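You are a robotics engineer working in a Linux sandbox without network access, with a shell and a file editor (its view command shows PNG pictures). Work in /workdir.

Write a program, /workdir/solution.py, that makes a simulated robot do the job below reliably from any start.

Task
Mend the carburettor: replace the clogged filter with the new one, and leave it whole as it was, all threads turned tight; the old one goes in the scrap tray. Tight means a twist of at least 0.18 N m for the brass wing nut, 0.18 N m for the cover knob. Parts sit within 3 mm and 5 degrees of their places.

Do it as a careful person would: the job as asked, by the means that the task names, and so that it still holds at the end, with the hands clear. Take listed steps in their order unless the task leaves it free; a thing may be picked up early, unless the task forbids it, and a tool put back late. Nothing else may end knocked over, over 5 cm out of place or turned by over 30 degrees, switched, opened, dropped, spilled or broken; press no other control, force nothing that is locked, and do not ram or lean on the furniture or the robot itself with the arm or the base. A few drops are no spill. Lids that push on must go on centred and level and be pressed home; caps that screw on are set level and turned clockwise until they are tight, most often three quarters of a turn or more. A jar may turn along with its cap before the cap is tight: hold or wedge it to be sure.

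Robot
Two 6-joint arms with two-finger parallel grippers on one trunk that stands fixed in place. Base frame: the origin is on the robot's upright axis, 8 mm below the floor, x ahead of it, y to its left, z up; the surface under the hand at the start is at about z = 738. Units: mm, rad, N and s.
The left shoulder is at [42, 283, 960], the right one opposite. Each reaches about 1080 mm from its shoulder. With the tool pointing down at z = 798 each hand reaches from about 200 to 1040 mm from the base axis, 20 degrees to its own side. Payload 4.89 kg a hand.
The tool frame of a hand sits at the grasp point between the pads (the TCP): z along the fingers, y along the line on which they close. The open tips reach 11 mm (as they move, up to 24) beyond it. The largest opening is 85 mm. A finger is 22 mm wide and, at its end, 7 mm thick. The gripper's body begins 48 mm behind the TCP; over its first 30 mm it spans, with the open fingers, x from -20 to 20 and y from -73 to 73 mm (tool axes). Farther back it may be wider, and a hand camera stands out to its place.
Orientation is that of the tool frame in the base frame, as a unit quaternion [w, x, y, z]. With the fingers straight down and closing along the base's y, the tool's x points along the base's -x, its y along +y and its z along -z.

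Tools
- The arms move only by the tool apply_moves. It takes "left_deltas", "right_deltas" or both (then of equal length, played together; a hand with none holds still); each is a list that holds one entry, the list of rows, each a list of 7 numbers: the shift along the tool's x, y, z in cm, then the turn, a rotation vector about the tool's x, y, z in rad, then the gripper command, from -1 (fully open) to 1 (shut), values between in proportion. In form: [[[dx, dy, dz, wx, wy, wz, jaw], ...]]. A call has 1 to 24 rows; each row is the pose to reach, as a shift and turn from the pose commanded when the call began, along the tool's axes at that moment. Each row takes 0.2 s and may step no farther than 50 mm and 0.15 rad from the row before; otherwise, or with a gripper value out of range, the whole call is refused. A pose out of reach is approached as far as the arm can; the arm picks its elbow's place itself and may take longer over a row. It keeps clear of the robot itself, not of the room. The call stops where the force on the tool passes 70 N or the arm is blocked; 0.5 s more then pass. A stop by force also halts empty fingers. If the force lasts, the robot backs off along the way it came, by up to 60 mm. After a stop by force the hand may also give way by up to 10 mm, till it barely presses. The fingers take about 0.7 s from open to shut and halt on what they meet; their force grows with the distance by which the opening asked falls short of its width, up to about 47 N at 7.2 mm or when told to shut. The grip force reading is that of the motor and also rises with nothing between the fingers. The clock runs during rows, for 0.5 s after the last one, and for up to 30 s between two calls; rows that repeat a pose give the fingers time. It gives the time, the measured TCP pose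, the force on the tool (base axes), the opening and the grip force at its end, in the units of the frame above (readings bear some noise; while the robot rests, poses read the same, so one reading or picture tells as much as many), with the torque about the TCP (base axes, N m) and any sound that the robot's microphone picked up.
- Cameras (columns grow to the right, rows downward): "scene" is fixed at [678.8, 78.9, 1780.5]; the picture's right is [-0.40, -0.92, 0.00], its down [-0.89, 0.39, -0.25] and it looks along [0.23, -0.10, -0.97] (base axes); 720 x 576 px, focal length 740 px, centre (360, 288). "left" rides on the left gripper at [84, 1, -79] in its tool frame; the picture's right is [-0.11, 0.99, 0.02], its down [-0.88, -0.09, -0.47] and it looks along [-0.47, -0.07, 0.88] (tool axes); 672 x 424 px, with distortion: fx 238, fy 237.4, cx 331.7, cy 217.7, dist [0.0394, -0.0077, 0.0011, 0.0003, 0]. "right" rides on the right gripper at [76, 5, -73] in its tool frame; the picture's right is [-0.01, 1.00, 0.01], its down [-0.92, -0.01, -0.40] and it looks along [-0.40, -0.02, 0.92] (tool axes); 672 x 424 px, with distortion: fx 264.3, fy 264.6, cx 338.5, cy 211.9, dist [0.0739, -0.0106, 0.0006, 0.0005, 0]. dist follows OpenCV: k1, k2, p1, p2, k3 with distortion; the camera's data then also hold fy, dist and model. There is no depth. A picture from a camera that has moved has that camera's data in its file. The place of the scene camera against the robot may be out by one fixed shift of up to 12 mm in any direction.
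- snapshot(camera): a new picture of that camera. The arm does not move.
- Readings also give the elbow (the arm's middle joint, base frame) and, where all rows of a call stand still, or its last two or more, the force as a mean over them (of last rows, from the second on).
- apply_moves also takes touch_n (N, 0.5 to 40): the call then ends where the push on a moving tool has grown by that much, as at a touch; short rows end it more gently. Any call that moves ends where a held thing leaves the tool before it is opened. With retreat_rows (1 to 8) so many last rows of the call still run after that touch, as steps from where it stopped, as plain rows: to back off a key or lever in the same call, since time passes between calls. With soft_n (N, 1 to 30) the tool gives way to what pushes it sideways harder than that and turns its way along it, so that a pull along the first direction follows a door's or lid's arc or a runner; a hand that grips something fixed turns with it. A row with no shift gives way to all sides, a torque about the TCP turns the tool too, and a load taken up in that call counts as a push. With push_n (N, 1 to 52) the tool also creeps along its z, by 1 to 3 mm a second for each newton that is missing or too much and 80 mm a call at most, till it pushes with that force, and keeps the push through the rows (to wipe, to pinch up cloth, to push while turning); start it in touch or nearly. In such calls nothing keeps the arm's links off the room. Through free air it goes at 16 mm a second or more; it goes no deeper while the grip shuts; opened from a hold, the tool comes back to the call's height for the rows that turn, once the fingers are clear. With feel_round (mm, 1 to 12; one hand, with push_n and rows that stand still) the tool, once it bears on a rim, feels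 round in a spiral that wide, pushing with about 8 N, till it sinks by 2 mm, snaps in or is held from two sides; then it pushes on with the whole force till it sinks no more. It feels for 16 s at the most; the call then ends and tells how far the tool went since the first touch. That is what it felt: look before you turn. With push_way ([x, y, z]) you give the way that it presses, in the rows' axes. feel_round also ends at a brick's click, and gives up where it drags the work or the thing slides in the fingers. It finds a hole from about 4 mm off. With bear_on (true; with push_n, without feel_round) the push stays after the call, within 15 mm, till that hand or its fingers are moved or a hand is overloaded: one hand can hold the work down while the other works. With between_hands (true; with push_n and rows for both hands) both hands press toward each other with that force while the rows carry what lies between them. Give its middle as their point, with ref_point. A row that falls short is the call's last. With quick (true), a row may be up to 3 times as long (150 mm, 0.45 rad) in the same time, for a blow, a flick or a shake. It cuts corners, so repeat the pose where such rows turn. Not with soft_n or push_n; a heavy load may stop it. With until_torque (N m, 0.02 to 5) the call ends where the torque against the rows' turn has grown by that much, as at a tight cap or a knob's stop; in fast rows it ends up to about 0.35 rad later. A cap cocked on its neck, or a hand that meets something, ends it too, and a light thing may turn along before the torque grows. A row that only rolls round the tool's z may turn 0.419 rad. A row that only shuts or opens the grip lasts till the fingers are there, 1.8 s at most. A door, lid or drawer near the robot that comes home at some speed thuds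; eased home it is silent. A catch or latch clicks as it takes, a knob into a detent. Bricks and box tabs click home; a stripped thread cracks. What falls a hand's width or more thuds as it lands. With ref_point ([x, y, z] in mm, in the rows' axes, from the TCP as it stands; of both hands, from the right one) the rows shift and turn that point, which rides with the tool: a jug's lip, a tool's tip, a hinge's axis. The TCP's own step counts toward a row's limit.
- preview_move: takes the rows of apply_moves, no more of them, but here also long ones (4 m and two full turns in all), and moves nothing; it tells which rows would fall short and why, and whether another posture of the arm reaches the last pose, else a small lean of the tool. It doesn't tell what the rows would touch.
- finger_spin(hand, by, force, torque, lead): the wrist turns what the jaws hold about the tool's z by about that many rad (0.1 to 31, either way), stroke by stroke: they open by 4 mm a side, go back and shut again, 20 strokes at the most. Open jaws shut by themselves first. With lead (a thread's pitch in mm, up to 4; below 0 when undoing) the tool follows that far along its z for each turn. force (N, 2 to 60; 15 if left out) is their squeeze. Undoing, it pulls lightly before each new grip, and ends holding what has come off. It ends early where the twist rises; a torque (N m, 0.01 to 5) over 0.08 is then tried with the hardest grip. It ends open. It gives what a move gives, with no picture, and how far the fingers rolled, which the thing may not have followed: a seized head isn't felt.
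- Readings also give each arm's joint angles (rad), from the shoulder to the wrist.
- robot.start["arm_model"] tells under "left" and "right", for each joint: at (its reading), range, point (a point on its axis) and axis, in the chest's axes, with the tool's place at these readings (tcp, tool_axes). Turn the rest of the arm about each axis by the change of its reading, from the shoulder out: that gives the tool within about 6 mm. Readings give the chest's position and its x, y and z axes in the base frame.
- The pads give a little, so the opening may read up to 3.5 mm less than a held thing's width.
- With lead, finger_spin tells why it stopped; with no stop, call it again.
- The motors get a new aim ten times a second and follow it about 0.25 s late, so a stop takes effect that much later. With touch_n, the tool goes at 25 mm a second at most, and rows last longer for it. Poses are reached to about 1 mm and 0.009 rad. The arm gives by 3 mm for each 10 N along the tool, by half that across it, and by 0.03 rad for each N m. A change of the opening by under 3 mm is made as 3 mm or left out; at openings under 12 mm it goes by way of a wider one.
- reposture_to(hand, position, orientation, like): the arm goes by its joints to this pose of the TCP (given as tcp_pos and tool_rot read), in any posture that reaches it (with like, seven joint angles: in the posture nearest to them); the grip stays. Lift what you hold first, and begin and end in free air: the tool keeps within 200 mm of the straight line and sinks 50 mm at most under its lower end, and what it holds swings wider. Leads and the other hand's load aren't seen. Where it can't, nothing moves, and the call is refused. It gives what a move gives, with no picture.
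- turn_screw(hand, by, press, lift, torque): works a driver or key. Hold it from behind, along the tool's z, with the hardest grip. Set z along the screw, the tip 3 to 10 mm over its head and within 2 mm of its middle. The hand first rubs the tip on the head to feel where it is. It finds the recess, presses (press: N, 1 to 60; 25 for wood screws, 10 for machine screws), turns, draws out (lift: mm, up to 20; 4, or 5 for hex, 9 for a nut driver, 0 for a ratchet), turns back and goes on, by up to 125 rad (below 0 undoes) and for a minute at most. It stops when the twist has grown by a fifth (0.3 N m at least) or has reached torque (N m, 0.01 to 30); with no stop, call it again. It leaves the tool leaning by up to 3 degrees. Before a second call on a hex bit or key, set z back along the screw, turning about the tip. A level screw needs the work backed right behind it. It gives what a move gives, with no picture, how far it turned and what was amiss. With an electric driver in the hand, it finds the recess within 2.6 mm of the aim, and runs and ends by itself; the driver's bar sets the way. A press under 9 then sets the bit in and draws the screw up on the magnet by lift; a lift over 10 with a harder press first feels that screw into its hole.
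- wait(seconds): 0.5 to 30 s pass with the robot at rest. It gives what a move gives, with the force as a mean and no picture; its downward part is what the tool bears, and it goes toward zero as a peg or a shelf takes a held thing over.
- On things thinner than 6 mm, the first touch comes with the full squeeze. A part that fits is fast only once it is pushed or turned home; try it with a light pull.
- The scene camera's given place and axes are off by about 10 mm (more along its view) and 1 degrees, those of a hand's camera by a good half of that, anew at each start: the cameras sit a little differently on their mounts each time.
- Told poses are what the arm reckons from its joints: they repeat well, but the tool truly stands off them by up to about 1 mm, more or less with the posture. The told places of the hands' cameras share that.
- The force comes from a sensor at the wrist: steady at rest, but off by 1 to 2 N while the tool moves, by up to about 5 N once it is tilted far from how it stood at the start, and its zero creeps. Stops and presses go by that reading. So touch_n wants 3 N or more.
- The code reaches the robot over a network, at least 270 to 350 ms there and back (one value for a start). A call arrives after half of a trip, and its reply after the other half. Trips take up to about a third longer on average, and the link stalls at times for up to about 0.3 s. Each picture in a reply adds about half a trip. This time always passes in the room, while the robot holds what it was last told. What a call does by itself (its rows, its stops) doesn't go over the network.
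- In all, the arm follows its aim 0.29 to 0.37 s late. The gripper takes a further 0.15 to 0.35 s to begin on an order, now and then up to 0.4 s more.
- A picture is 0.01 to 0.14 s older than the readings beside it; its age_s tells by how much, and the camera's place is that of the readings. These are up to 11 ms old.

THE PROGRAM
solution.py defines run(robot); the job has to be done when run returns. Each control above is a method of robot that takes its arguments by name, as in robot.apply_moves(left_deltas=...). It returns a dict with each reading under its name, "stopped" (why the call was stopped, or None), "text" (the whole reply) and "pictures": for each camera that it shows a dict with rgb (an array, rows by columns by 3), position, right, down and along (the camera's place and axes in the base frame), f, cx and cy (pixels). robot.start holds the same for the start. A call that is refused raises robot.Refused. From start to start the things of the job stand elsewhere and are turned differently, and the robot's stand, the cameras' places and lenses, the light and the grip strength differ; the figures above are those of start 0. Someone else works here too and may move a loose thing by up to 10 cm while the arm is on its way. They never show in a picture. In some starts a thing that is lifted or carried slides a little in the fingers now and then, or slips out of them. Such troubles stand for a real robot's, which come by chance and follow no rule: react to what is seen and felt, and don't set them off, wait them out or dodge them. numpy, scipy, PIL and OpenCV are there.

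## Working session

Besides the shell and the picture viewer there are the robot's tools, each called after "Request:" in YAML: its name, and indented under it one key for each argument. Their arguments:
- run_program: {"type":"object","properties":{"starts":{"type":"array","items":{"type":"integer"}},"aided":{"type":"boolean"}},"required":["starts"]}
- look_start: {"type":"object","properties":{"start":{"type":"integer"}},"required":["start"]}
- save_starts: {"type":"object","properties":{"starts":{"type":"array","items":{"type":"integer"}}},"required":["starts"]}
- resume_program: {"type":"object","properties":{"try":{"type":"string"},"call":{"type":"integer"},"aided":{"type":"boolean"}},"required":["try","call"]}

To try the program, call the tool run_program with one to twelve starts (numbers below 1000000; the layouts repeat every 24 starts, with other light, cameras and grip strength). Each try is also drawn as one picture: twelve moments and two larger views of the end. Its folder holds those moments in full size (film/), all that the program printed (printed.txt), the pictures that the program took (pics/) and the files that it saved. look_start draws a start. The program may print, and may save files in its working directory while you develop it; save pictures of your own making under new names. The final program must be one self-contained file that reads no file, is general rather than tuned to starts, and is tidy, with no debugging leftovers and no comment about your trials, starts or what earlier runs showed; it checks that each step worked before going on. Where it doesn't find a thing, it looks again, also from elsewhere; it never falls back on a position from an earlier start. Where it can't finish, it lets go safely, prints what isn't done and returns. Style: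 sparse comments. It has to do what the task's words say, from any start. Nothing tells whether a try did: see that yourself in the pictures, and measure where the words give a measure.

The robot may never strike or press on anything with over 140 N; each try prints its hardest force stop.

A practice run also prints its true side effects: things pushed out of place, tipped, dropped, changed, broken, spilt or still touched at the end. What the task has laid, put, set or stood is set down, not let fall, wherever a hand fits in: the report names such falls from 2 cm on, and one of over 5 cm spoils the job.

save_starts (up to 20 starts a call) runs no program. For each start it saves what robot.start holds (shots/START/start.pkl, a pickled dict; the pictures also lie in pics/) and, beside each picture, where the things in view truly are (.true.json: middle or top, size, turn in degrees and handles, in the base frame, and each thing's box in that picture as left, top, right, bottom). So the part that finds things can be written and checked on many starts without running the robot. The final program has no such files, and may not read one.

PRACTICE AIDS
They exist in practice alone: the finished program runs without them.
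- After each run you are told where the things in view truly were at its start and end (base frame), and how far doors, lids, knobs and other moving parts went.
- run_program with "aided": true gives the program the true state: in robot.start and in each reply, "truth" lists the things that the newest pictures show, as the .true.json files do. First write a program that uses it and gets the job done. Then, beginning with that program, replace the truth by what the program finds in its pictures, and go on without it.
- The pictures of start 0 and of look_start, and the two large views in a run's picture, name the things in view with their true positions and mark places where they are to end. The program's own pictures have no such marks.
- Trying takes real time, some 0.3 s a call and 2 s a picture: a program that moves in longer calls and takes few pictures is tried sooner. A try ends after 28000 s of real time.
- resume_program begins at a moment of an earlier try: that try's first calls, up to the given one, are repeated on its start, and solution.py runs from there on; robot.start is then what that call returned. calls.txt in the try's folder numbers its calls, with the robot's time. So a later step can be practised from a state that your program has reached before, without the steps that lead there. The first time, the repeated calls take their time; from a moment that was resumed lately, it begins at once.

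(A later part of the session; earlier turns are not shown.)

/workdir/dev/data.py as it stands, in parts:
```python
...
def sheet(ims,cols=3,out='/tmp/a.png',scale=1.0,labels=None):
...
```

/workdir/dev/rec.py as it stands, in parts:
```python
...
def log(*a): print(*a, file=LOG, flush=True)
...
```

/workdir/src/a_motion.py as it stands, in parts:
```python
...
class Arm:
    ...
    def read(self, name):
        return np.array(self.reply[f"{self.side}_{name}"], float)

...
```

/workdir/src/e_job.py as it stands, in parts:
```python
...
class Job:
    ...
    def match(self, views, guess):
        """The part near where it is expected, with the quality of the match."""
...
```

Request:
run_program:
  starts: [319,321,328,313,329,332,330,335]
  aided: true

```text
start 319: the program ran to its end; ended at 1057 s after 517 calls; force stops 0; side effects: none; picture: runs/049_start319/film.png
truly, at the start (base frame, mm): mower carburettor middle [832.0, 184.0, 798.0], turned -64.0 degrees; new filter middle [746.0, 349.0, 752.0], turned 46.0 degrees; air filter cover middle [832.0, 184.0, 818.0], turned -64.0 degrees; cover knob middle [832.0, 184.0, 869.0], turned -162.0 degrees; scrap tray top [887.0, -90.0, 730.0], turned -72.0 degrees
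truly, at the end (base frame, mm): mower carburettor middle [833.0, 184.0, 798.0], turned -65.0 degrees; air filter cover middle [834.0, 184.0, 818.0], turned -65.0 degrees; cover knob middle [833.0, 184.0, 868.0], turned 170.0 degrees; clogged filter middle [891.0, -90.0, 756.0], turned -81.0 degrees; scrap tray top [887.0, -90.0, 730.0], turned -72.0 degrees
The filter is changed, both threads are tight, and the old filter is in the scrap tray.

start 321: the program ran to its end; ended at 1145 s after 567 calls; force stops 0; side effects: none; picture: runs/049_start321/film.png
truly, at the start (base frame, mm): mower carburettor middle [808.0, 90.0, 792.0], turned -89.0 degrees; new filter middle [960.0, 319.0, 751.0], turned 173.0 degrees; air filter cover middle [808.0, 90.0, 812.0], turned -89.0 degrees; cover knob middle [808.0, 90.0, 861.0], turned -89.0 degrees; scrap tray top [923.0, -143.0, 727.0], turned -115.0 degrees
truly, at the end (base frame, mm): mower carburettor middle [810.0, 94.0, 792.0], turned -91.0 degrees; air filter cover middle [811.0, 93.0, 812.0], turned -93.0 degrees; cover knob middle [810.0, 94.0, 861.0], turned -23.0 degrees; clogged filter middle [930.0, -141.0, 751.0], turned -105.0 degrees; scrap tray top [923.0, -143.0, 727.0], turned -115.0 degrees
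The filter is changed, both threads are tight, and the old filter is in the scrap tray.

start 328: the program ran to its end; ended at 1078 s after 537 calls; force stops 0; side effects: none; picture: runs/049_start328/film.png
truly, at the start (base frame, mm): mower carburettor middle [828.0, 96.0, 794.0], turned -79.0 degrees; new filter middle [954.0, 346.0, 758.0], turned 131.0 degrees; air filter cover middle [828.0, 96.0, 813.0], turned -79.0 degrees; cover knob middle [828.0, 96.0, 863.0], turned -84.0 degrees; scrap tray top [977.0, -141.0, 728.0], turned -74.0 degrees
truly, at the end (base frame, mm): mower carburettor middle [829.0, 96.0, 794.0], turned -80.0 degrees; air filter cover middle [830.0, 96.0, 813.0], turned -81.0 degrees; cover knob middle [829.0, 96.0, 862.0], turned 90.0 degrees; clogged filter middle [981.0, -140.0, 753.0], turned -95.0 degrees; scrap tray top [977.0, -141.0, 728.0], turned -74.0 degrees
Trouble: row 1 steps farther than a row can; nothing moved
The filter is changed, both threads are tight, and the old filter is in the scrap tray.

start 313: the program ran to its end; ended at 1395 s after 698 calls; force stops 0; side effects: ac cover on the floor; picture: runs/049_start313/film.png
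truly, at the start (base frame, mm): mower carburettor middle [837.0, 160.0, 804.0], turned -61.0 degrees; new filter middle [755.0, 332.0, 761.0], turned -115.0 degrees; air filter cover middle [837.0, 160.0, 822.0], turned -61.0 degrees; cover knob middle [837.0, 160.0, 869.0], turned -61.0 degrees; scrap tray top [922.0, -103.0, 741.0], turned -71.0 degrees
truly, at the end (base frame, mm): mower carburettor middle [836.0, 161.0, 804.0], turned -61.0 degrees; new filter middle [836.0, 161.0, 808.0], turned -127.0 degrees; filter end plate middle [836.0, 160.0, 835.0], turned -45.0 degrees; air filter cover middle [271.0, 160.0, 47.0], turned -146.0 degrees; brass wing nut middle [836.0, 161.0, 847.0], turned -34.0 degrees; cover knob middle [681.0, 74.0, 746.0], turned -114.0 degrees; clogged filter middle [921.0, -103.0, 765.0], turned -61.0 degrees; scrap tray top [922.0, -103.0, 741.0], turned -71.0 degrees
Trouble: the cover slipped out of the fingers
Trouble: the cover is not to be found
Trouble: the cover is not to be found
Trouble: the cover is not to be found
Trouble: the cover is not to be found
Trouble: the cover is not to be found
Trouble: the cover is not to be found
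Trouble: the cover is not to be found
Trouble: the cover is not to be found
Trouble: the cover is not to be found
Trouble: the cover is not to be found
Trouble: the cover is not to be found
Not done: put back cover
Not done: put back knob

start 329: the program ran to its end; ended at 1031 s after 502 calls; force stops 0; side effects: none; picture: runs/049_start329/film.png
truly, at the start (base frame, mm): mower carburettor middle [909.0, 231.0, 791.0], turned -53.0 degrees; new filter middle [790.0, 398.0, 749.0], turned -140.0 degrees; air filter cover middle [909.0, 231.0, 809.0], turned -53.0 degrees; cover knob middle [909.0, 231.0, 855.0], turned -53.0 degrees; scrap tray top [1016.0, -29.0, 729.0], turned -110.0 degrees
truly, at the end (base frame, mm): mower carburettor middle [910.0, 232.0, 791.0], turned -53.0 degrees; air filter cover middle [910.0, 231.0, 809.0], turned -52.0 degrees; cover knob middle [910.0, 232.0, 855.0], turned 43.0 degrees; clogged filter middle [986.0, -52.0, 752.0], turned -68.0 degrees; scrap tray top [1016.0, -29.0, 729.0], turned -110.0 degrees
The filter is changed, both threads are tight, and the old filter is in the scrap tray.

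start 332: the program ran to its end; ended at 1014 s after 510 calls; force stops 0; side effects: none; picture: runs/049_start332/film.png
truly, at the start (base frame, mm): mower carburettor middle [861.0, -9.0, 792.0], turned -110.0 degrees; new filter middle [879.0, 200.0, 755.0], turned -42.0 degrees; air filter cover middle [861.0, -9.0, 812.0], turned -110.0 degrees; cover knob middle [861.0, -9.0, 864.0], turned -132.0 degrees; scrap tray top [910.0, -268.0, 725.0], turned -127.0 degrees; scrap tray middle [910.0, -268.0, 734.0], turned -127.0 degrees
truly, at the end (base frame, mm): mower carburettor middle [860.0, -9.0, 792.0], turned -111.0 degrees; new filter middle [860.0, -8.0, 797.0], turned -57.0 degrees; filter end plate middle [860.0, -8.0, 826.0], turned -112.0 degrees; air filter cover middle [859.0, -9.0, 812.0], turned -111.0 degrees; brass wing nut middle [860.0, -9.0, 838.0], turned 51.0 degrees; cover knob middle [860.0, -9.0, 862.0], turned 7.0 degrees; clogged filter middle [914.0, -265.0, 750.0], turned -127.0 degrees; scrap tray top [910.0, -268.0, 725.0], turned -127.0 degrees
The filter is changed, both threads are tight, and the old filter is in the scrap tray.

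start 330: the program ran to its end; ended at 1130 s after 555 calls; force stops 0; side effects: none; picture: runs/049_start330/film.png
truly, at the start (base frame, mm): mower carburettor middle [871.0, 108.0, 793.0], turned -70.0 degrees; new filter middle [984.0, 360.0, 758.0], turned 101.0 degrees; air filter cover middle [871.0, 108.0, 813.0], turned -70.0 degrees; cover knob middle [871.0, 108.0, 862.0], turned -150.0 degrees; scrap tray top [1031.0, -115.0, 727.0], turned -136.0 degrees
truly, at the end (base frame, mm): mower carburettor middle [872.0, 108.0, 793.0], turned -70.0 degrees; air filter cover middle [872.0, 107.0, 813.0], turned -70.0 degrees; cover knob middle [872.0, 108.0, 861.0], turned 171.0 degrees; clogged filter middle [999.0, -123.0, 752.0], turned -85.0 degrees; scrap tray top [1031.0, -115.0, 727.0], turned -136.0 degrees
The filter is changed, both threads are tight, and the old filter is in the scrap tray.

start 335: the program ran to its end; ended at 969 s after 506 calls; force stops 0; side effects: none; picture: runs/049_start335/film.png
truly, at the start (base frame, mm): mower carburettor middle [870.0, 160.0, 787.0], turned -50.0 degrees; new filter middle [973.0, 351.0, 753.0], turned 128.0 degrees; air filter cover middle [870.0, 160.0, 805.0], turned -50.0 degrees; cover knob middle [870.0, 160.0, 853.0], turned 23.0 degrees; scrap tray top [1012.0, -96.0, 725.0], turned -83.0 degrees
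truly, at the end (base frame, mm): mower carburettor middle [871.0, 160.0, 787.0], turned -50.0 degrees; air filter cover middle [871.0, 160.0, 805.0], turned -50.0 degrees; cover knob middle [871.0, 160.0, 851.0], turned 136.0 degrees; clogged filter middle [995.0, -104.0, 748.0], turned -67.0 degrees; scrap tray top [1012.0, -96.0, 725.0], turned -83.0 degrees
The filter is changed, both threads are tight, and the old filter is in the scrap tray.
```

```bash
cd /workdir && cp /tmp/sol_v047.py solution.py; python dev/sum.py 049; n=$(grep -n TROUBLE runs/049_start313/log.txt | head -1 | cut -d: -f1); sed -n "$((n-28)),$((n+14))p" runs/049_start313/log.txt | cut -c1-260 | sed 's/  */ /g'; echo; n=$(grep -n TROUBLE runs/049_start328/log.txt | head -1 | cut -d: -f1); sed -n "$((n-8)),$((n+5))p" runs/049_start328/log.txt | cut -c1-300 | sed 's/  */ /g'
```

```text
049_start313 fil(0,0,t0,z0) pla(0,-1,t0,z0) nut(0,0,t0,z0) cov(-565,-1,t128,z-800) kno(-155,-87,t0,z-123) carb(-1,1,y0) covyaw -85 tw [(13, 0.44, 0.51)] holds 3 low 9 tr 12
049_start319 fil(1,1,t0,z0) pla(1,0,t0,z0) nut(0,0,t0,z0) cov(1,0,t0,z0) kno(0,0,t0,z0) carb(1,0,y0) covyaw -1 tw [(13, 0.44, 0.47), (7, 0.38, 0.42)] holds 4 low 10 tr 0
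049_start321 fil(0,-1,t0,z0) pla(0,-1,t0,z0) nut(0,0,t0,z0) cov(1,-1,t0,z0) kno(0,0,t0,z1) carb(2,4,y-2) covyaw -2 tw [(12, 0.48, 0.51), (7, 0.39, 0.44)] holds 4 low 18 tr 0
049_start328 fil(-1,-1,t0,z0) pla(-1,0,t0,z0) nut(0,0,t0,z0) cov(1,0,t0,z0) kno(0,0,t0,z0) carb(1,0,y0) covyaw -1 tw [(7, 0.39, 0.39), (6, 0.39, 0.51)] holds 5 low 12 tr 1
049_start329 fil(0,-1,t0,z0) pla(0,0,t0,z0) nut(0,0,t0,z1) cov(0,-1,t0,z0) kno(0,0,t0,z1) carb(1,1,y0) covyaw 1 tw [(12, 0.4, 0.48), (9, 0.41, 0.48)] holds 4 low 10 tr 0
049_start330 fil(0,-1,t0,z0) pla(0,0,t0,z-1) nut(0,0,t0,z0) cov(0,-1,t0,z0) kno(0,0,t0,z-1) carb(1,0,y0) covyaw 0 tw [(12, 0.45, 0.51), (12, 0.43, 0.46)] holds 4 low 11 tr 0
049_start332 fil(0,1,t0,z-1) pla(1,1,t0,z0) nut(0,0,t0,z-1) cov(-1,0,t0,z-1) kno(0,0,t0,z0) carb(-1,0,y-1) covyaw 0 tw [(9, 0.37, 0.41), (8, 0.51, 0.6)] holds 4 low 12 tr 0
049_start335 fil(-1,0,t0,z-1) pla(0,0,t0,z0) nut(0,0,t0,z0) cov(0,0,t0,z-1) kno(0,0,t0,z1) carb(1,0,y0) covyaw 0 tw [(14, 0.42, 0.52), (9, 0.49, 0.59)] holds 4 low 12 tr 0
 #433 snap left put_back(nut) locate(left nut) (shot 81)
 refine (<base [835.5 160.7 736.8] tilt 0.00 yaw 2.08> 0.96)
= match((v81) <nut [835.5 160.7 839. ] tilt 0.00 yaw 0.00>) (<nut [835.6 160.6 838.9] tilt 0.00 yaw 2.30> 0.76)
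= locate(left nut) <nut [835.6 160.6 838.9] tilt 0.00 yaw 2.30>
> put_back(cover)
>> put_on(cover)
>>> fetch(cover [835.54 160.66 870.08])
>>>> pick(cover [835.54 160.66 870.08])
>>>>> approach(left cover [835.54 160.66 870.08])
 #434 t878 l n1 [ 0. 0. -9.23 0. 0. 0. -0.04] p [836.1, 160.8, 904.6] q6 -0.84 F [0.5, 0.8, -0.9] M [-0.11, 0.03, 0.01] g 44.0 0.0 
 #435 t881 l n9 [ 0. 0. 0. 0. 0. -3.54 -0.04] p [836.1, 160.9, 904.3] q6 2.7 F [0.4, 1.2, -0.4] M [-0.15, 0.02, 0.02] g 44.0 0.0 
 #436 t883 l n5 [-165.48 94.3 0. -0. 0.35 0. -0.45] p [646.5, 175.9, 904.3] q6 2.681 F [-0.9, -0.6, 0.6] M [0.07, -0.11, 0.05] g 62.2 0.0 
 #437 t884 l n2 [-16.64 -2.96 38.42 -0. -0. 0.02 -0.45] p [646.2, 179.7, 863.4] q6 2.663 F [-0.8, -0.5, 0.1] M [0.02, -0.14, 0.07] g 62.2 0.1 
 #438 snap left approach(left cover [835.54 160.66 870.08]) locate(left cover) (shot 82)
= match((v82) <cover [649.8 177. 736.3] tilt 0.00 yaw -0.02>) (<cover [649.9 176.9 736. ] tilt 0.01 yaw -0.02> 0.64)
= locate(left cover) <cover [649.6 177.2 736. ] tilt 0.00 yaw -0.02>
 #439 t888 l n1 [-13.37 -0.08 35.92 0. -0. -0. -0.45] {'touch_n': 6} p [646.0, 180.1, 824.1] q6 2.663 F [-0.3, 0.3, 0.3] M [-0.09, -0.07, 0.03] g 62.2 0.1 
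 #440 t889 l n1 [-0.45 0.28 1.89 0. 0. 0. -0.45] p [646.4, 180.2, 822.9] q6 2.663 F [-0.4, 0.2, 0.3] M [-0.05, -0.09, 0.02] g 62.2 0.0 
 #441 snap left approach(left cover [835.54 160.66 870.08]) locate(left cover) (shot 83)
= match((v83) <cover [649.6 177.2 736. ] tilt 0.00 yaw -0.02>) (<cover [649.6 177. 736.1] tilt 0.00 yaw -0.02> 0.65)
= locate(left cover) <cover [649.5 177. 736.1] tilt 0.00 yaw -0.02>
= approach(left cover [835.54 160.66 870.08]) <cover [649.5 177. 736.1] tilt 0.00 yaw -0.02>
 #442 t892 l n1 [0. 0. 0. 0. 0. 0. 0.11] p [646.3, 179.2, 823.0] q6 2.665 F [-0.56, -0.16, 0.39] M [0.03, -0.14, 0.04] g 43.7 21.2 
 T air filter cover [651, 176, 775] yaw -60 tilt 0 [737, 813]
= pick(cover [835.54 160.66 870.08]) left
= fetch(cover [835.54 160.66 870.08]) left
 #443 t894 l n4 [ 51.38 0. -140.76 0. 0. 0. 0.11] p [646.2, 179.1, 972.4] q6 2.665 F [-0.1, -0.2, -0.4] M [-0.02, -0.05, 0.01] g 38.5 0.0 ['heard: thud', 'stopped in row 4 (left hand): the held thing left the tool; the commanded pos
 T air filter cover [549, 132, 789] yaw -62 tilt 126 [733, 845]
TROUBLE Trouble the cover slipped out of the fingers in ['put_back(cover)', 'put_on(cover)']
> free_hands()
 #444 t896 l n1 [ 0. 0. 0. 0. 0. 0. -0.45] p [646.3, 179.0, 972.4] q6 2.665 F [-0.24, -0.13, -0.43] M [-0.04, -0.04, 0.0] g 61.4 0.0 ['heard: thud, thud']
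 T air filter cover [328, 131, 47] yaw -78 tilt 129 [-13, 107]
> search(cover)
>> examine(cover [649.63 176.98 923.48])
 #445 t898 l n6 [-19.2 0.09 64.65 -0.11 -0.34 0.6 -1. ] p [649.3, 176.9, 905.5] q6 2.101 F [-0.1, 0.2, 0.3] M [-0.03, -0.03, 0.04] g 85.1 0.0 
 T air filter cover [271, 160, 47] yaw -146 tilt 128 [-16, 110]
 #446 t900 l n2 [ 0. 0. 58.29 0. 0. 0. -1. ] p [649.8, 176.9, 846.5] q6 2.103 F [-0.2, 0.0, -0.7] M [0.02, -0.08, 0.04] g 85.1 0.0 
 #447 snap left search(cover) examine(cover [649.63 176.98 923.48]) (shot 84)
 #448 t902 l n2 [ 0. 0. -58.29 0. 0. 0. -1. ] p [649.5, 176.9, 905.0] q6 2.103 F [0.3, 0.2, -0.5] M [0.0, 0.02, 0.02] g 85.1 0.0 
 #449 t904 l n6 [ 0. 0. 0. 0. 0. 2.1 -1. ] p [649.6, 176.8, 905.1] q6 -0.005 F [0.6, 0.4, -0.5] M [-0.04, 0.06, 0.0] g 85.1 0.0 
 #450 t905 l n1 [ 0. 0. 0. 0. 0. -0. -1.] p [649.6, 176.8, 905.2] q6 -0.003 F [0.1, 0.3, -0.8] M [-0.02, -0.01, 0.01] g 85.1 0.0 
 #451 t907 l n2 [ 0. 0. 58.29 0. 0. 0. -1. ] p [649.3, 176.7, 846.9] q6 -0.003 F [0.7, 0.4, -0.5] M [-0.03, 0.08, 0.03] g 85.1 0.1 
 #452 snap left search(cover) examine(cover [649.63 176.98 923.48]) (shot 85)

= match((v25) <knob [828.8 95.8 853.7] tilt 0.00 yaw 0.00>) (<knob [828.8 95.9 854. ] tilt 0.00 yaw 0.63> 0.96)
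= locate(left knob) <knob [828.8 95.9 854. ] tilt 0.00 yaw 0.63>
 #83 t142 l n1 [ 1.46 0.2 0.84 0. 0. -0. -0.04] p [829.2, 96.0, 880.3] q6 -2.697 F [-0.1, 0.2, 0.1] M [-0.04, -0.02, 0.0] g 44.3 0.0 
 #84 t149 l n24 [ 0. 0. -0.55 0. 0. -3.45 0.39] p [827.3, 95.3, 881.5] q6 0.745 F [-6.7, 0.2, 2.2] M [0.16, 0.14, -0.03] g 31.6 28.6 
 T cover knob [828, 96, 863] yaw 113 tilt 0 [855, 872]
 #85 t150 r n1 [ 8.21 0.04 -5.71 0. -0. 0. 1. ] p [781.3, 25.0, 758.0] q6 2.777 F [-2.0, -0.1, 3.2] M [-0.01, -0.16, -0.19] g 0.0 37.3 
 #86 t152 r n5 [ 33.46 -1.07 -173.06 -0. 0. -0. 1. ] p [700.6, -64.7, 885.9] q6 2.688 F [-2.4, 0.6, -0.5] M [-0.03, -0.2, -0.24] g 0.0 37.3 
 #87 t156 r n12 [-122.43 42.17 -434.3 -0.34 -0.91 0.66 1. ] p [449.7, -409.6, 1039.9] q6 2.688 F [-0.6, 0.2, -0.2] M [-0.05, -0.07, -0.02] g 0.0 37.1 
TROUBLE Refused row 1 steps farther than a row can; nothing moved in ['take_off(knob)', 'unscrew(knob)']
> free_hands()
 #88 t158 l n1 [ 0. 0. 0. 0. 0. 0. -0.17] p [827.5, 95.2, 881.6] q6 0.747 F [0.22, 0.05, 0.02] M [-0.01, 0.02, 0.01] g 49.1 0.0 
 #89 t159 l n1 [ -0.03 0.12 -30.44 0. 0. -0. -0.17] p [829.4, 96.4, 910.8] q6 0.745 F [-0.4, -0.1, -0.1] M [0.02, -0.06, 0.0] g 49.1 0.0 
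> search(knob)
>> examine(knob [828.77 95.8 862.95])
```

View /workdir/runs/049_start313/film.png

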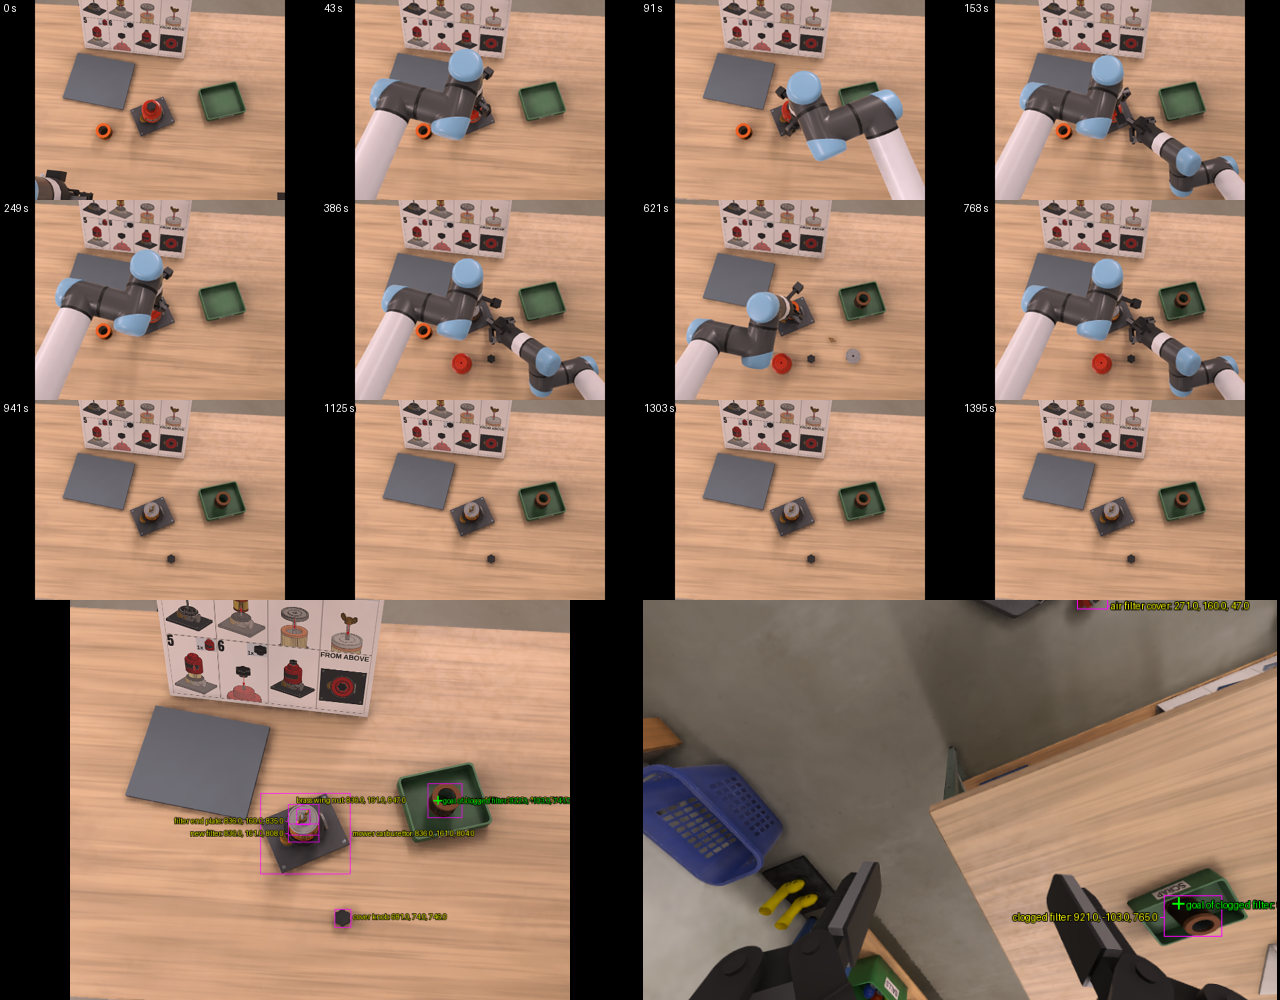

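```bash
cd /workdir && python - <<'E'
import glob,re
for f in sorted(glob.glob('runs/0[34]*/log.txt')):
    L=open(f).read().split('\n'); last=None; ctx=''
    for i,l in enumerate(L):
        if re.match(r'>+ ',l): ctx=l[:40]
        if l.startswith('      T mower carburettor ['):
            p=list(map(int,re.findall(r'-?\d+',l)))[:4]
            if last and ((p[0]-last[0])**2+(p[1]-last[1])**2)**.5>3.1: print(f[5:-8],i+1,ctx,[a-b for a,b in zip(p,last)])
            last=p
E
n=$(grep -n 'tighten(left knob' runs/046_start5150/log.txt | head -1 | cut -d: -f1); sed -n "$((n-3)),$((n+34))p" runs/046_start5150/log.txt | cut -c1-220 | sed 's/  */ /g' | grep -v 'T cover\|T air\|refine\|match'
```

```text
034_start230 519 >>> approach(left nut) [3, 7, 0, 167]
035_start247 430 >>> approach(left nut None) [-3, 1, 0, -3]
045_start255 1077 >>>>> approach(right nut None) [-8, 12, 0, 4]
 #523 t1068 l n14 [ 0. 0. 0. 0. 0. -5.1 -0.04] p [862.4, 185.9, 883.5] q6 2.402 F [0.7, 0.9, 0.2] M [-0.12, 0.11, 0.01] g 44.5 0.0 
 #524 t1071 l n22 [0. 0. 0.81 0. 0. 5.1 0.36] {'until_torque': 0.15} p [863.7, 186.5, 882.7] q6 0.911 F [2.8, 0.3, 0.8] M [-0.31, -0.45, -0.18] g 31.6 34.6 ['stopped in row 9 (left hand): the torque grew by t
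>>> tighten(left knob)
 #525 t1073 l n2 [ 0. 0. 0. 0. 0. -0.09 -0.04] p [863.8, 187.0, 882.7] q6 1.026 F [0.1, 1.2, 0.1] M [-0.18, 0.04, 0.0] g 44.5 0.1 
 #526 snap left tighten(left knob) locate(left knob) (shot 102)
= locate(left knob) <knob [863. 185.9 856.6] tilt 0.00 yaw 0.59>
 #527 t1075 l n1 [ 1.4 0.1 -0.59 -0. 0. 0. -0.04] p [863.0, 185.3, 882.9] q6 1.028 F [0.2, 0.8, 0.7] M [-0.13, 0.05, -0.01] g 44.5 0.3 
 T new filter [864, 187, 801] yaw -143 tilt 0 [776, 827]
 #528 t1077 l n1 [0. 0. 0. 0. 0. 0. 1.] p [863.1, 186.0, 882.3] q6 1.026 F [-0.45, 1.58, 0.88] M [-0.5, 0.57, 0.09] g 31.6 91.3 
 #529 t1078 l n1 [0. 0. 0. 0. 0. 0.08 1. ] p [863.1, 186.0, 882.3] q6 0.951 F [7.8, -2.0, -1.2] M [0.64, 0.14, -0.03] g 31.6 90.8 
 #530 t1080 l n1 [0. 0. 0. 0. 0. 0.08 1. ] p [863.3, 186.1, 882.3] q6 0.873 F [1.8, 0.4, 1.2] M [-1.17, -0.25, 0.08] g 31.6 91.2 
 #531 t1081 l n1 [0. 0. 0. 0. 0. 0.08 1. ] p [863.3, 186.1, 882.3] q6 0.794 F [-1.0, 2.4, 2.4] M [-1.15, -0.57, 0.12] g 31.6 91.0 
 #532 t1082 l n1 [0. 0. 0. 0. 0. 0.08 1. ] p [863.3, 186.1, 882.3] q6 0.721 F [2.9, 3.4, 0.7] M [-0.88, 0.14, 0.4] g 31.2 90.9 
 #533 t1084 l n1 [0. 0. 0. 0. 0. 0.08 1. ] p [863.3, 186.0, 882.3] q6 0.637 F [7.9, -3.9, -1.7] M [1.08, 0.03, 0.04] g 31.2 90.8 
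 #534 t1085 l n1 [0. 0. 0. 0. 0. 0.08 1. ] p [863.9, 185.9, 882.3] q6 0.56 F [6.3, 0.2, 0.1] M [-1.61, -0.56, 0.14] g 31.2 90.1 
 T mower carburettor [865, 186, 797] yaw -65 tilt 0 [725, 868]
 T filter end plate [864, 186, 831] yaw -64 tilt 0 [826, 835]
 T brass wing nut [865, 186, 843] yaw 21 tilt 0 [835, 851]
 #535 t1086 l n1 [0. 0. 0. 0. 0. 0.08 1. ] p [864.9, 185.8, 882.1] q6 0.476 F [6.7, 2.0, 0.7] M [1.55, 0.52, 0.35] g 31.2 91.1 
 T mower carburettor [866, 186, 797] yaw -66 tilt 0 [725, 868]
 T new filter [866, 187, 801] yaw -144 tilt 0 [776, 827]
 T filter end plate [865, 186, 831] yaw -65 tilt 0 [826, 835]
 T brass wing nut [866, 186, 843] yaw 20 tilt 0 [835, 851]
 #536 t1088 l n1 [0. 0. 0. 0. 0. 0.08 1. ] p [866.1, 185.7, 882.2] q6 0.401 F [5.9, 5.2, 0.7] M [-0.76, -0.56, 0.67] g 31.2 91.1 
 T mower carburettor [867, 186, 797] yaw -67 tilt 0 [725, 868]
 T new filter [867, 186, 801] yaw -145 tilt 0 [776, 827]
```

```bash
cd /workdir && grep -l crack runs/*/log.txt | head; grep -ho "heard: [a-z, ]*" runs/0[34]*/log.txt | tr ',' '\n' | sed 's/heard: //; s/^ //' | sort | uniq -c; python - <<'E'
for d in ('047_start319','047_start321','048_start328','049_start319'):
    out=[];n=0
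    for l in open(f'/workdir/runs/{d}/calls.txt'):
        k,t,_,name=l.split()[:4]
        if name=='snapshot': out.append('%d%s'%(n,'@%s/%d'%(k,float(t)) if n>9 else '')); n=0
        else: n+=1
    print(d,' '.join(out))
E
grep -n '^> \|tighten(' runs/049_start319/log.txt | head -30; ls runs/047_start319/pics | head -5
```

```text
runs/020_start3/log.txt
runs/020_start5/log.txt
runs/021_start0/log.txt
runs/021_start10/log.txt
runs/021_start1006/log.txt
runs/021_start1011/log.txt
runs/021_start1022/log.txt
runs/021_start12/log.txt
runs/021_start17/log.txt
runs/021_start18/log.txt
    148 thud
047_start319 1 2 1 1 2 2 2 2 2 1 10@37/68 3 3 3 3 3 1 2 3 1 1 2 7 8 2 6 15@116/243 2 2 9 4 5 7 6 6 7 4 7 7 14@209/450 4 2 9 2 3 1 3 2 5 4 0 5 4 4 4 2 4 4 4 5 2 3 6 4 2 4 9 4 7 7 6 7 7 5 13@401/842 4 2 3 4 7 2 2 2 2 3 2 2 3 5 6 5 2 7 6 2 2 3 2 7 7 6 3 12@542/1147
047_start321 1 2 1 1 2 2 2 2 2 1 11@38/67 3 3 3 3 3 1 2 3 1 1 2 7 7 4 6 14@117/242 2 2 9 4 4 7 7 7 6 15@190/408 4 2 9 2 3 1 3 2 5 4 0 5 4 4 4 2 8 3 2 4 4 7 5 2 3 5 8 4 6 3 5 4 7 2 2 7 7 6 6 7 2 17@422/864 4 2 4 4 5 8 2 2 2 2 3 2 2 4 5 6 5 2 7 6 2 2 3 2 7 6 7 4 12@573/1178
048_start328 1 2 1 1 2 2 2 2 2 1 12@39/65 3 3 3 3 3 1 2 3 1 1 2 7 7 3 6 14@117/230 2 2 9 4 4 7 7 7 6 7 7 14@205/418 4 2 9 2 3 1 3 2 5 4 0 5 4 4 4 2 3 4 7 5 2 3 5 8 4 2 3 9 4 7 6 7 7 6 5 15@407/805 4 2 4 1 7 2 2 2 2 3 2 2 4 4 6 5 2 7 6 2 2 3 2 7 7 6 2 14@547/1093
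049_start319 1 2 1 1 2 2 2 2 2 1 10@37/65 3 3 3 3 3 1 2 3 1 1 2 7 8 2 7 15@117/239 2 2 9 4 5 7 6 7 6 3 7 7 7 15@218/457 4 2 9 2 3 1 3 2 5 4 0 5 4 4 4 2 3 4 5 5 2 3 5 4 2 4 9 4 7 6 7 7 7 5 17@413/854 4 2 4 2 7 2 2 2 2 3 2 2 4 7 2 7 7 6 3 11@514/1050 2
1:> get_bearings()
93:> take_off(knob)
185:> take_off(cover)
223:> take_off(nut)
372:> take_off(plate)
413:> scrap(old filter)
467:> put_back(new filter)
569:> put_back(plate)
614:> put_back(nut)
754:>>> tighten(left nut)
756:   #395 snap left tighten(left nut) locate(left nut) (shot 77)
778:= tighten(left nut) True
789:> put_back(cover)
869:> put_back(knob)
970:>>> tighten(left knob)
973:   #502 snap left tighten(left knob) locate(left knob) (shot 97)
993:= tighten(left knob) True
1005:> free_hands()
000_left.json
000_left.png
000_right.json
000_right.png
000_scene.json
```

```bash
cd /workdir && ls runs/047_start319/pics | tail -34 | tr '\n' ' '; cat runs/047_start319/pics/$(ls runs/047_start319/pics | grep json | tail -1); cat dev/data.py; grep -h "^= lower" runs/049_start321/log.txt | tr '\n' ' '
```

```text
501_left.json 501_left.png 505_left.json 505_left.png 511_left.json 511_left.png 518_left.json 518_left.png 525_left.json 525_left.png 528_left.json 528_left.png 536_left.json 536_left.png 543_left.json 543_left.png 546_left.json 546_left.png 549_left.json 549_left.png 554_left.json 554_left.png 557_left.json 557_left.png 565_left.json 565_left.png 574_left.json 574_left.png 581_left.json 581_left.png 585_left.json 585_left.png 599_left.json 599_left.png {"position": [756.6, 161.6, 990.7], "right": [-0.3892, 0.921, 0.017], "down": [0.819, 0.3375, 0.464], "along": [0.4217, 0.1946, -0.8856], "f": 218.1, "cx": 337.8, "cy": 217.3, "fy": 218.9, "dist": [0.0947, -0.0149, 0.0011, 0.0, 0], "model": "radial", "age_s": 0.094}import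 pickle, glob, cv2, numpy as np
def load(d):
    S=pickle.load(open(d+'/shots.pkl','rb'))
    for s in S: s['pic']['rgb']=cv2.imdecode(s['pic'].pop('png'),1); s['dir']=d
    return S
def sheet(ims,cols=3,out='/tmp/a.png',scale=1.0,labels=None):
    ims=[cv2.resize(np.ascontiguousarray(i),None,fx=scale,fy=scale,interpolation=cv2.INTER_AREA if scale<1 else cv2.INTER_CUBIC) for i in ims]
    h=max(i.shape[0] for i in ims); w=max(i.shape[1] for i in ims)
    W=np.zeros((h*((len(ims)+cols-1)//cols),w*min(cols,len(ims)),3),'u1')
    for j,i in enumerate(ims):
        if i.ndim==2: i=np.dstack([i]*3)
        if labels: i=cv2.putText(i.copy(),str(labels[j]),(3,14),0,0.5,(0,255,255),1)
        W[(j//cols)*h:(j//cols)*h+i.shape[0],(j%cols)*w:(j%cols)*w+i.shape[1]]=i
    cv2.imwrite(out,W[...,::-1])
= lower(left 724.41) -2.49 = lower(left 724.41) -0.27 = lower(left 724.41) -1.75 = lower(left 724.41) 0.31 = lower(right 728.41) -1.03 = lower(left 724.41) 0.55 = lower(left 773.73) 4.49 = lower(left 773.73) 0.44 = lower(left 822.96) 18.01 = lower(left 822.96) 18.31 = lower(left 822.96) -3.81 = lower(left 837.59) 1.59 = lower(left 773.73) 11.13 = lower(left 773.73) 11.11 = lower(left 773.73) -2.45 = lower(left 858.28) 5.28 = lower(left 858.28) 4.95 = lower(left 858.28) -1.57 
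```

```bash
cd /workdir && python - <<'E'
import sys; sys.path.insert(0,'dev')
from data import *
ks=[505,511,518,525,528,536]
sheet([cv2.imread(f'runs/047_start319/pics/{k}_left.png')[...,::-1][130:424,170:510] for k in ks],3,scale=1.25,labels=ks)
E
n=$(grep -n '^> put_back(knob' runs/049_start321/log.txt | head -1 | cut -d: -f1); sed -n "$((n+18)),$((n+88))p" runs/049_start321/log.txt | cut -c1-200 | sed 's/  */ /g' | grep -v 'T new\|T air\|T fil\|T brass\|match\|refine (<knob'
```

```text
= pick(knob [809.88 90.25 863.3 ]) left
= fetch(knob [809.88 90.25 863.3 ]) left
 #498 t979 l n4 [ 0. 0. -153.56 0. 0. 0. 0.39] p [640.9, 143.0, 904.4] q6 -0.014 F [-0.2, 0.3, -0.3] M [-0.07, -0.03, -0.01] g 30.9 22.6 
 T cover knob [641, 144, 885] yaw -92 tilt 0 [876, 894]
 #499 t981 l n5 [-178.48 -10.61 -0.01 0. 0. 0.01 0.39] p [810.7, 88.3, 904.3] q6 -0.007 F [-0.6, 0.7, 0.2] M [-0.13, -0.1, 0.01] g 30.9 22.6 
 T cover knob [811, 89, 884] yaw -93 tilt 0 [875, 893]
>>> inspect(left)
 #500 snap left put_on(knob) inspect(left) (shot 100)
 T cover knob [811, 89, 885] yaw -93 tilt 0 [876, 894]
 refine (<base [809.8 90.6 724.4] tilt 0.00 yaw 1.55> 0.92)
 #501 t983 l n1 [1.02 1.95 1.5 0. 0. 0. 0.39] p [811.0, 90.5, 903.6] q6 -0.017 F [-0.2, 0.0, -0.2] M [-0.04, -0.04, 0.0] g 30.9 22.0 
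 T cover knob [811, 91, 884] yaw -93 tilt 0 [875, 893]
 #502 t984 l n1 [ 0.77 -0.26 1.5 0. 0. 0. 0.39] p [810.0, 90.2, 902.6] q6 -0.017 F [-0.1, 0.5, 0.5] M [-0.1, -0.02, -0.01] g 30.9 22.7 
 T cover knob [810, 91, 883] yaw -93 tilt 0 [874, 891]
 #503 t986 l n1 [-0.13 0.27 1.5 0. 0. 0. 0.39] p [810.1, 90.2, 900.5] q6 -0.017 F [-0.2, 0.5, 0.2] M [-0.11, -0.06, 0.0] g 30.9 21.9 
 T cover knob [810, 91, 880] yaw -93 tilt 0 [871, 889]
 #504 t988 l n8 [ 0. 0. 24.78 0. 0. 0. 0.39] {'touch_n': 3.5} p [809.9, 90.2, 891.0] q6 -0.017 F [-0.2, 0.4, 1.5] M [-0.06, -0.01, 0.02] g 30.9 22.4 ["stopped in row 5 (left hand): t
 T cover knob [810, 91, 871] yaw -93 tilt 1 [862, 880]
 #505 t989 l wait n1 [0 0 0 0 0 0 0] {'seconds': 0.5} p [809.9, 90.2, 891.0] q6 -0.017 F [-0.04, 0.43, 0.78] M [-0.06, 0.02, 0.02] g 30.9 21.7 
= lower(left 858.28) 5.28
>>> inspect(left)
 #506 snap left put_on(knob) inspect(left) (shot 101)
 refine (<base [809.7 90.9 724.4] tilt 0.00 yaw 1.55> 0.93)
 #507 t991 l n1 [ 0. 0. -7. 0. 0. 0. 0.39] p [809.8, 90.4, 898.4] q6 -0.017 F [-0.6, 0.2, -0.5] M [-0.06, -0.08, -0.01] g 30.9 22.4 
 T cover knob [810, 91, 878] yaw -93 tilt 1 [869, 887]
 #508 t992 l n1 [-0.05 0.3 1.5 0. 0. 0. 0.39] p [809.6, 91.5, 896.8] q6 -0.017 F [0.0, -0.1, 0.1] M [-0.02, 0.0, 0.02] g 30.9 21.4 
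 T cover knob [810, 92, 877] yaw -93 tilt 1 [868, 886]
 #509 t993 l n1 [-0.51 -0.72 1.5 0. 0. -0. 0.39] p [810.8, 90.7, 894.8] q6 -0.017 F [-0.4, 0.2, 0.4] M [-0.04, -0.07, 0.04] g 30.9 22.1 
 T cover knob [811, 91, 875] yaw -93 tilt 1 [866, 884]
 #510 t994 l n1 [ 0.85 -0.24 1.5 0. 0. 0. 0.39] p [809.9, 90.2, 893.9] q6 -0.017 F [-0.3, 0.0, 0.2] M [-0.01, -0.05, 0.03] g 30.9 22.2 
 T cover knob [810, 91, 874] yaw -93 tilt 1 [865, 883]
 #511 t996 l n6 [ 0. 0. 18.05 0. 0. 0. 0.39] {'touch_n': 3.5} p [809.8, 90.1, 890.8] q6 -0.017 F [-0.1, 0.6, 1.2] M [-0.12, 0.02, 0.02] g 30.9 21.5 ["stopped in row 3 (left hand): th
 T cover knob [810, 91, 871] yaw -93 tilt 1 [862, 880]
 #512 t997 l wait n1 [0 0 0 0 0 0 0] {'seconds': 0.5} p [809.9, 90.1, 890.8] q6 -0.017 F [0.06, 0.57, 0.53] M [-0.12, 0.0, 0.02] g 30.9 21.4 
= lower(left 858.28) 4.95
>>> inspect(left)
 #513 snap left put_on(knob) inspect(left) (shot 102)
 refine (<base [809.8 90.8 724.4] tilt 0.00 yaw 1.55> 0.93)
 #514 t1016 l n6 [0. 0. 0. 0. 0. 0. 0.39] {'push_n': 8, 'push_way': [-0.0, -0.0, 1.0], 'feel_round': 4} p [808.8, 93.7, 884.5] q6 -0.03 F [-0.74, 0.29, 7.92] M [-0.02, 0.02, 0.04] g 30.
 T mower carburettor [808, 94, 792] yaw -90 tilt 0 [722, 862]
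 T cover knob [808, 94, 866] yaw -91 tilt 0 [857, 875]
 #515 t1017 l n3 [-0.08 0.06 8.7 -0.01 -0. -0. 0.39] {'touch_n': 3.5} p [809.2, 93.3, 884.2] q6 -0.021 F [-1.8, 3.1, 0.8] M [-0.13, -0.14, 0.04] g 30.4 20.7 ["stopped in row 2 (left hand): 
 T mower carburettor [809, 94, 792] yaw -90 tilt 0 [722, 862]
 T cover knob [809, 94, 866] yaw -91 tilt 0 [857, 875]
 #516 t1018 l wait n1 [0 0 0 0 0 0 0] {'seconds': 0.5} p [809.2, 93.3, 884.2] q6 -0.023 F [-1.86, 3.76, 0.57] M [-0.17, -0.06, 0.02] g 30.4 20.7 
= lower(left 858.28) -1.57
 #517 t1020 l n1 [ 0. 0. 0. 0. 0. 0. -0.16] p [809.3, 92.6, 884.1] q6 -0.023 F [-0.77, 1.34, 0.42] M [-0.07, -0.06, 0.03] g 49.6 0.1 
>> screw_on(knob)
>>> approach(left knob)
 #518 t1021 l n1 [ -1.36 -2.51 -39.24 0. -0.01 -0.03 -0.16] p [810.7, 89.7, 924.1] q6 0.012 F [0.1, 0.9, -0.6] M [-0.15, -0.01, 0.01] g 49.6 0.1 
 #519 snap left approach(left knob) locate(left knob) (shot 103)
 refine (<base [809.8 93.3 724.4] tilt 0.00 yaw 1.57> 0.91)
= locate(left knob) <knob [809.5 94. 857.3] tilt 0.00 yaw 0.50>
 #520 t1023 l n1 [ 1.03 2.99 -0.63 0. 0. -0. -0.16] p [810.7, 92.9, 924.3] q6 0.009 F [-0.2, 0.3, 0.2] M [-0.05, -0.03, -0.01] g 49.6 0.0 
 #521 t1026 l n1 [ 0. 0. 38. 0. 0. 0. -0.16] {'touch_n': 6} p [810.9, 93.3, 886.2] q6 0.009 F [-0.3, 0.5, 0.5] M [-0.08, -0.06, 0.02] g 49.6 0.0 
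```

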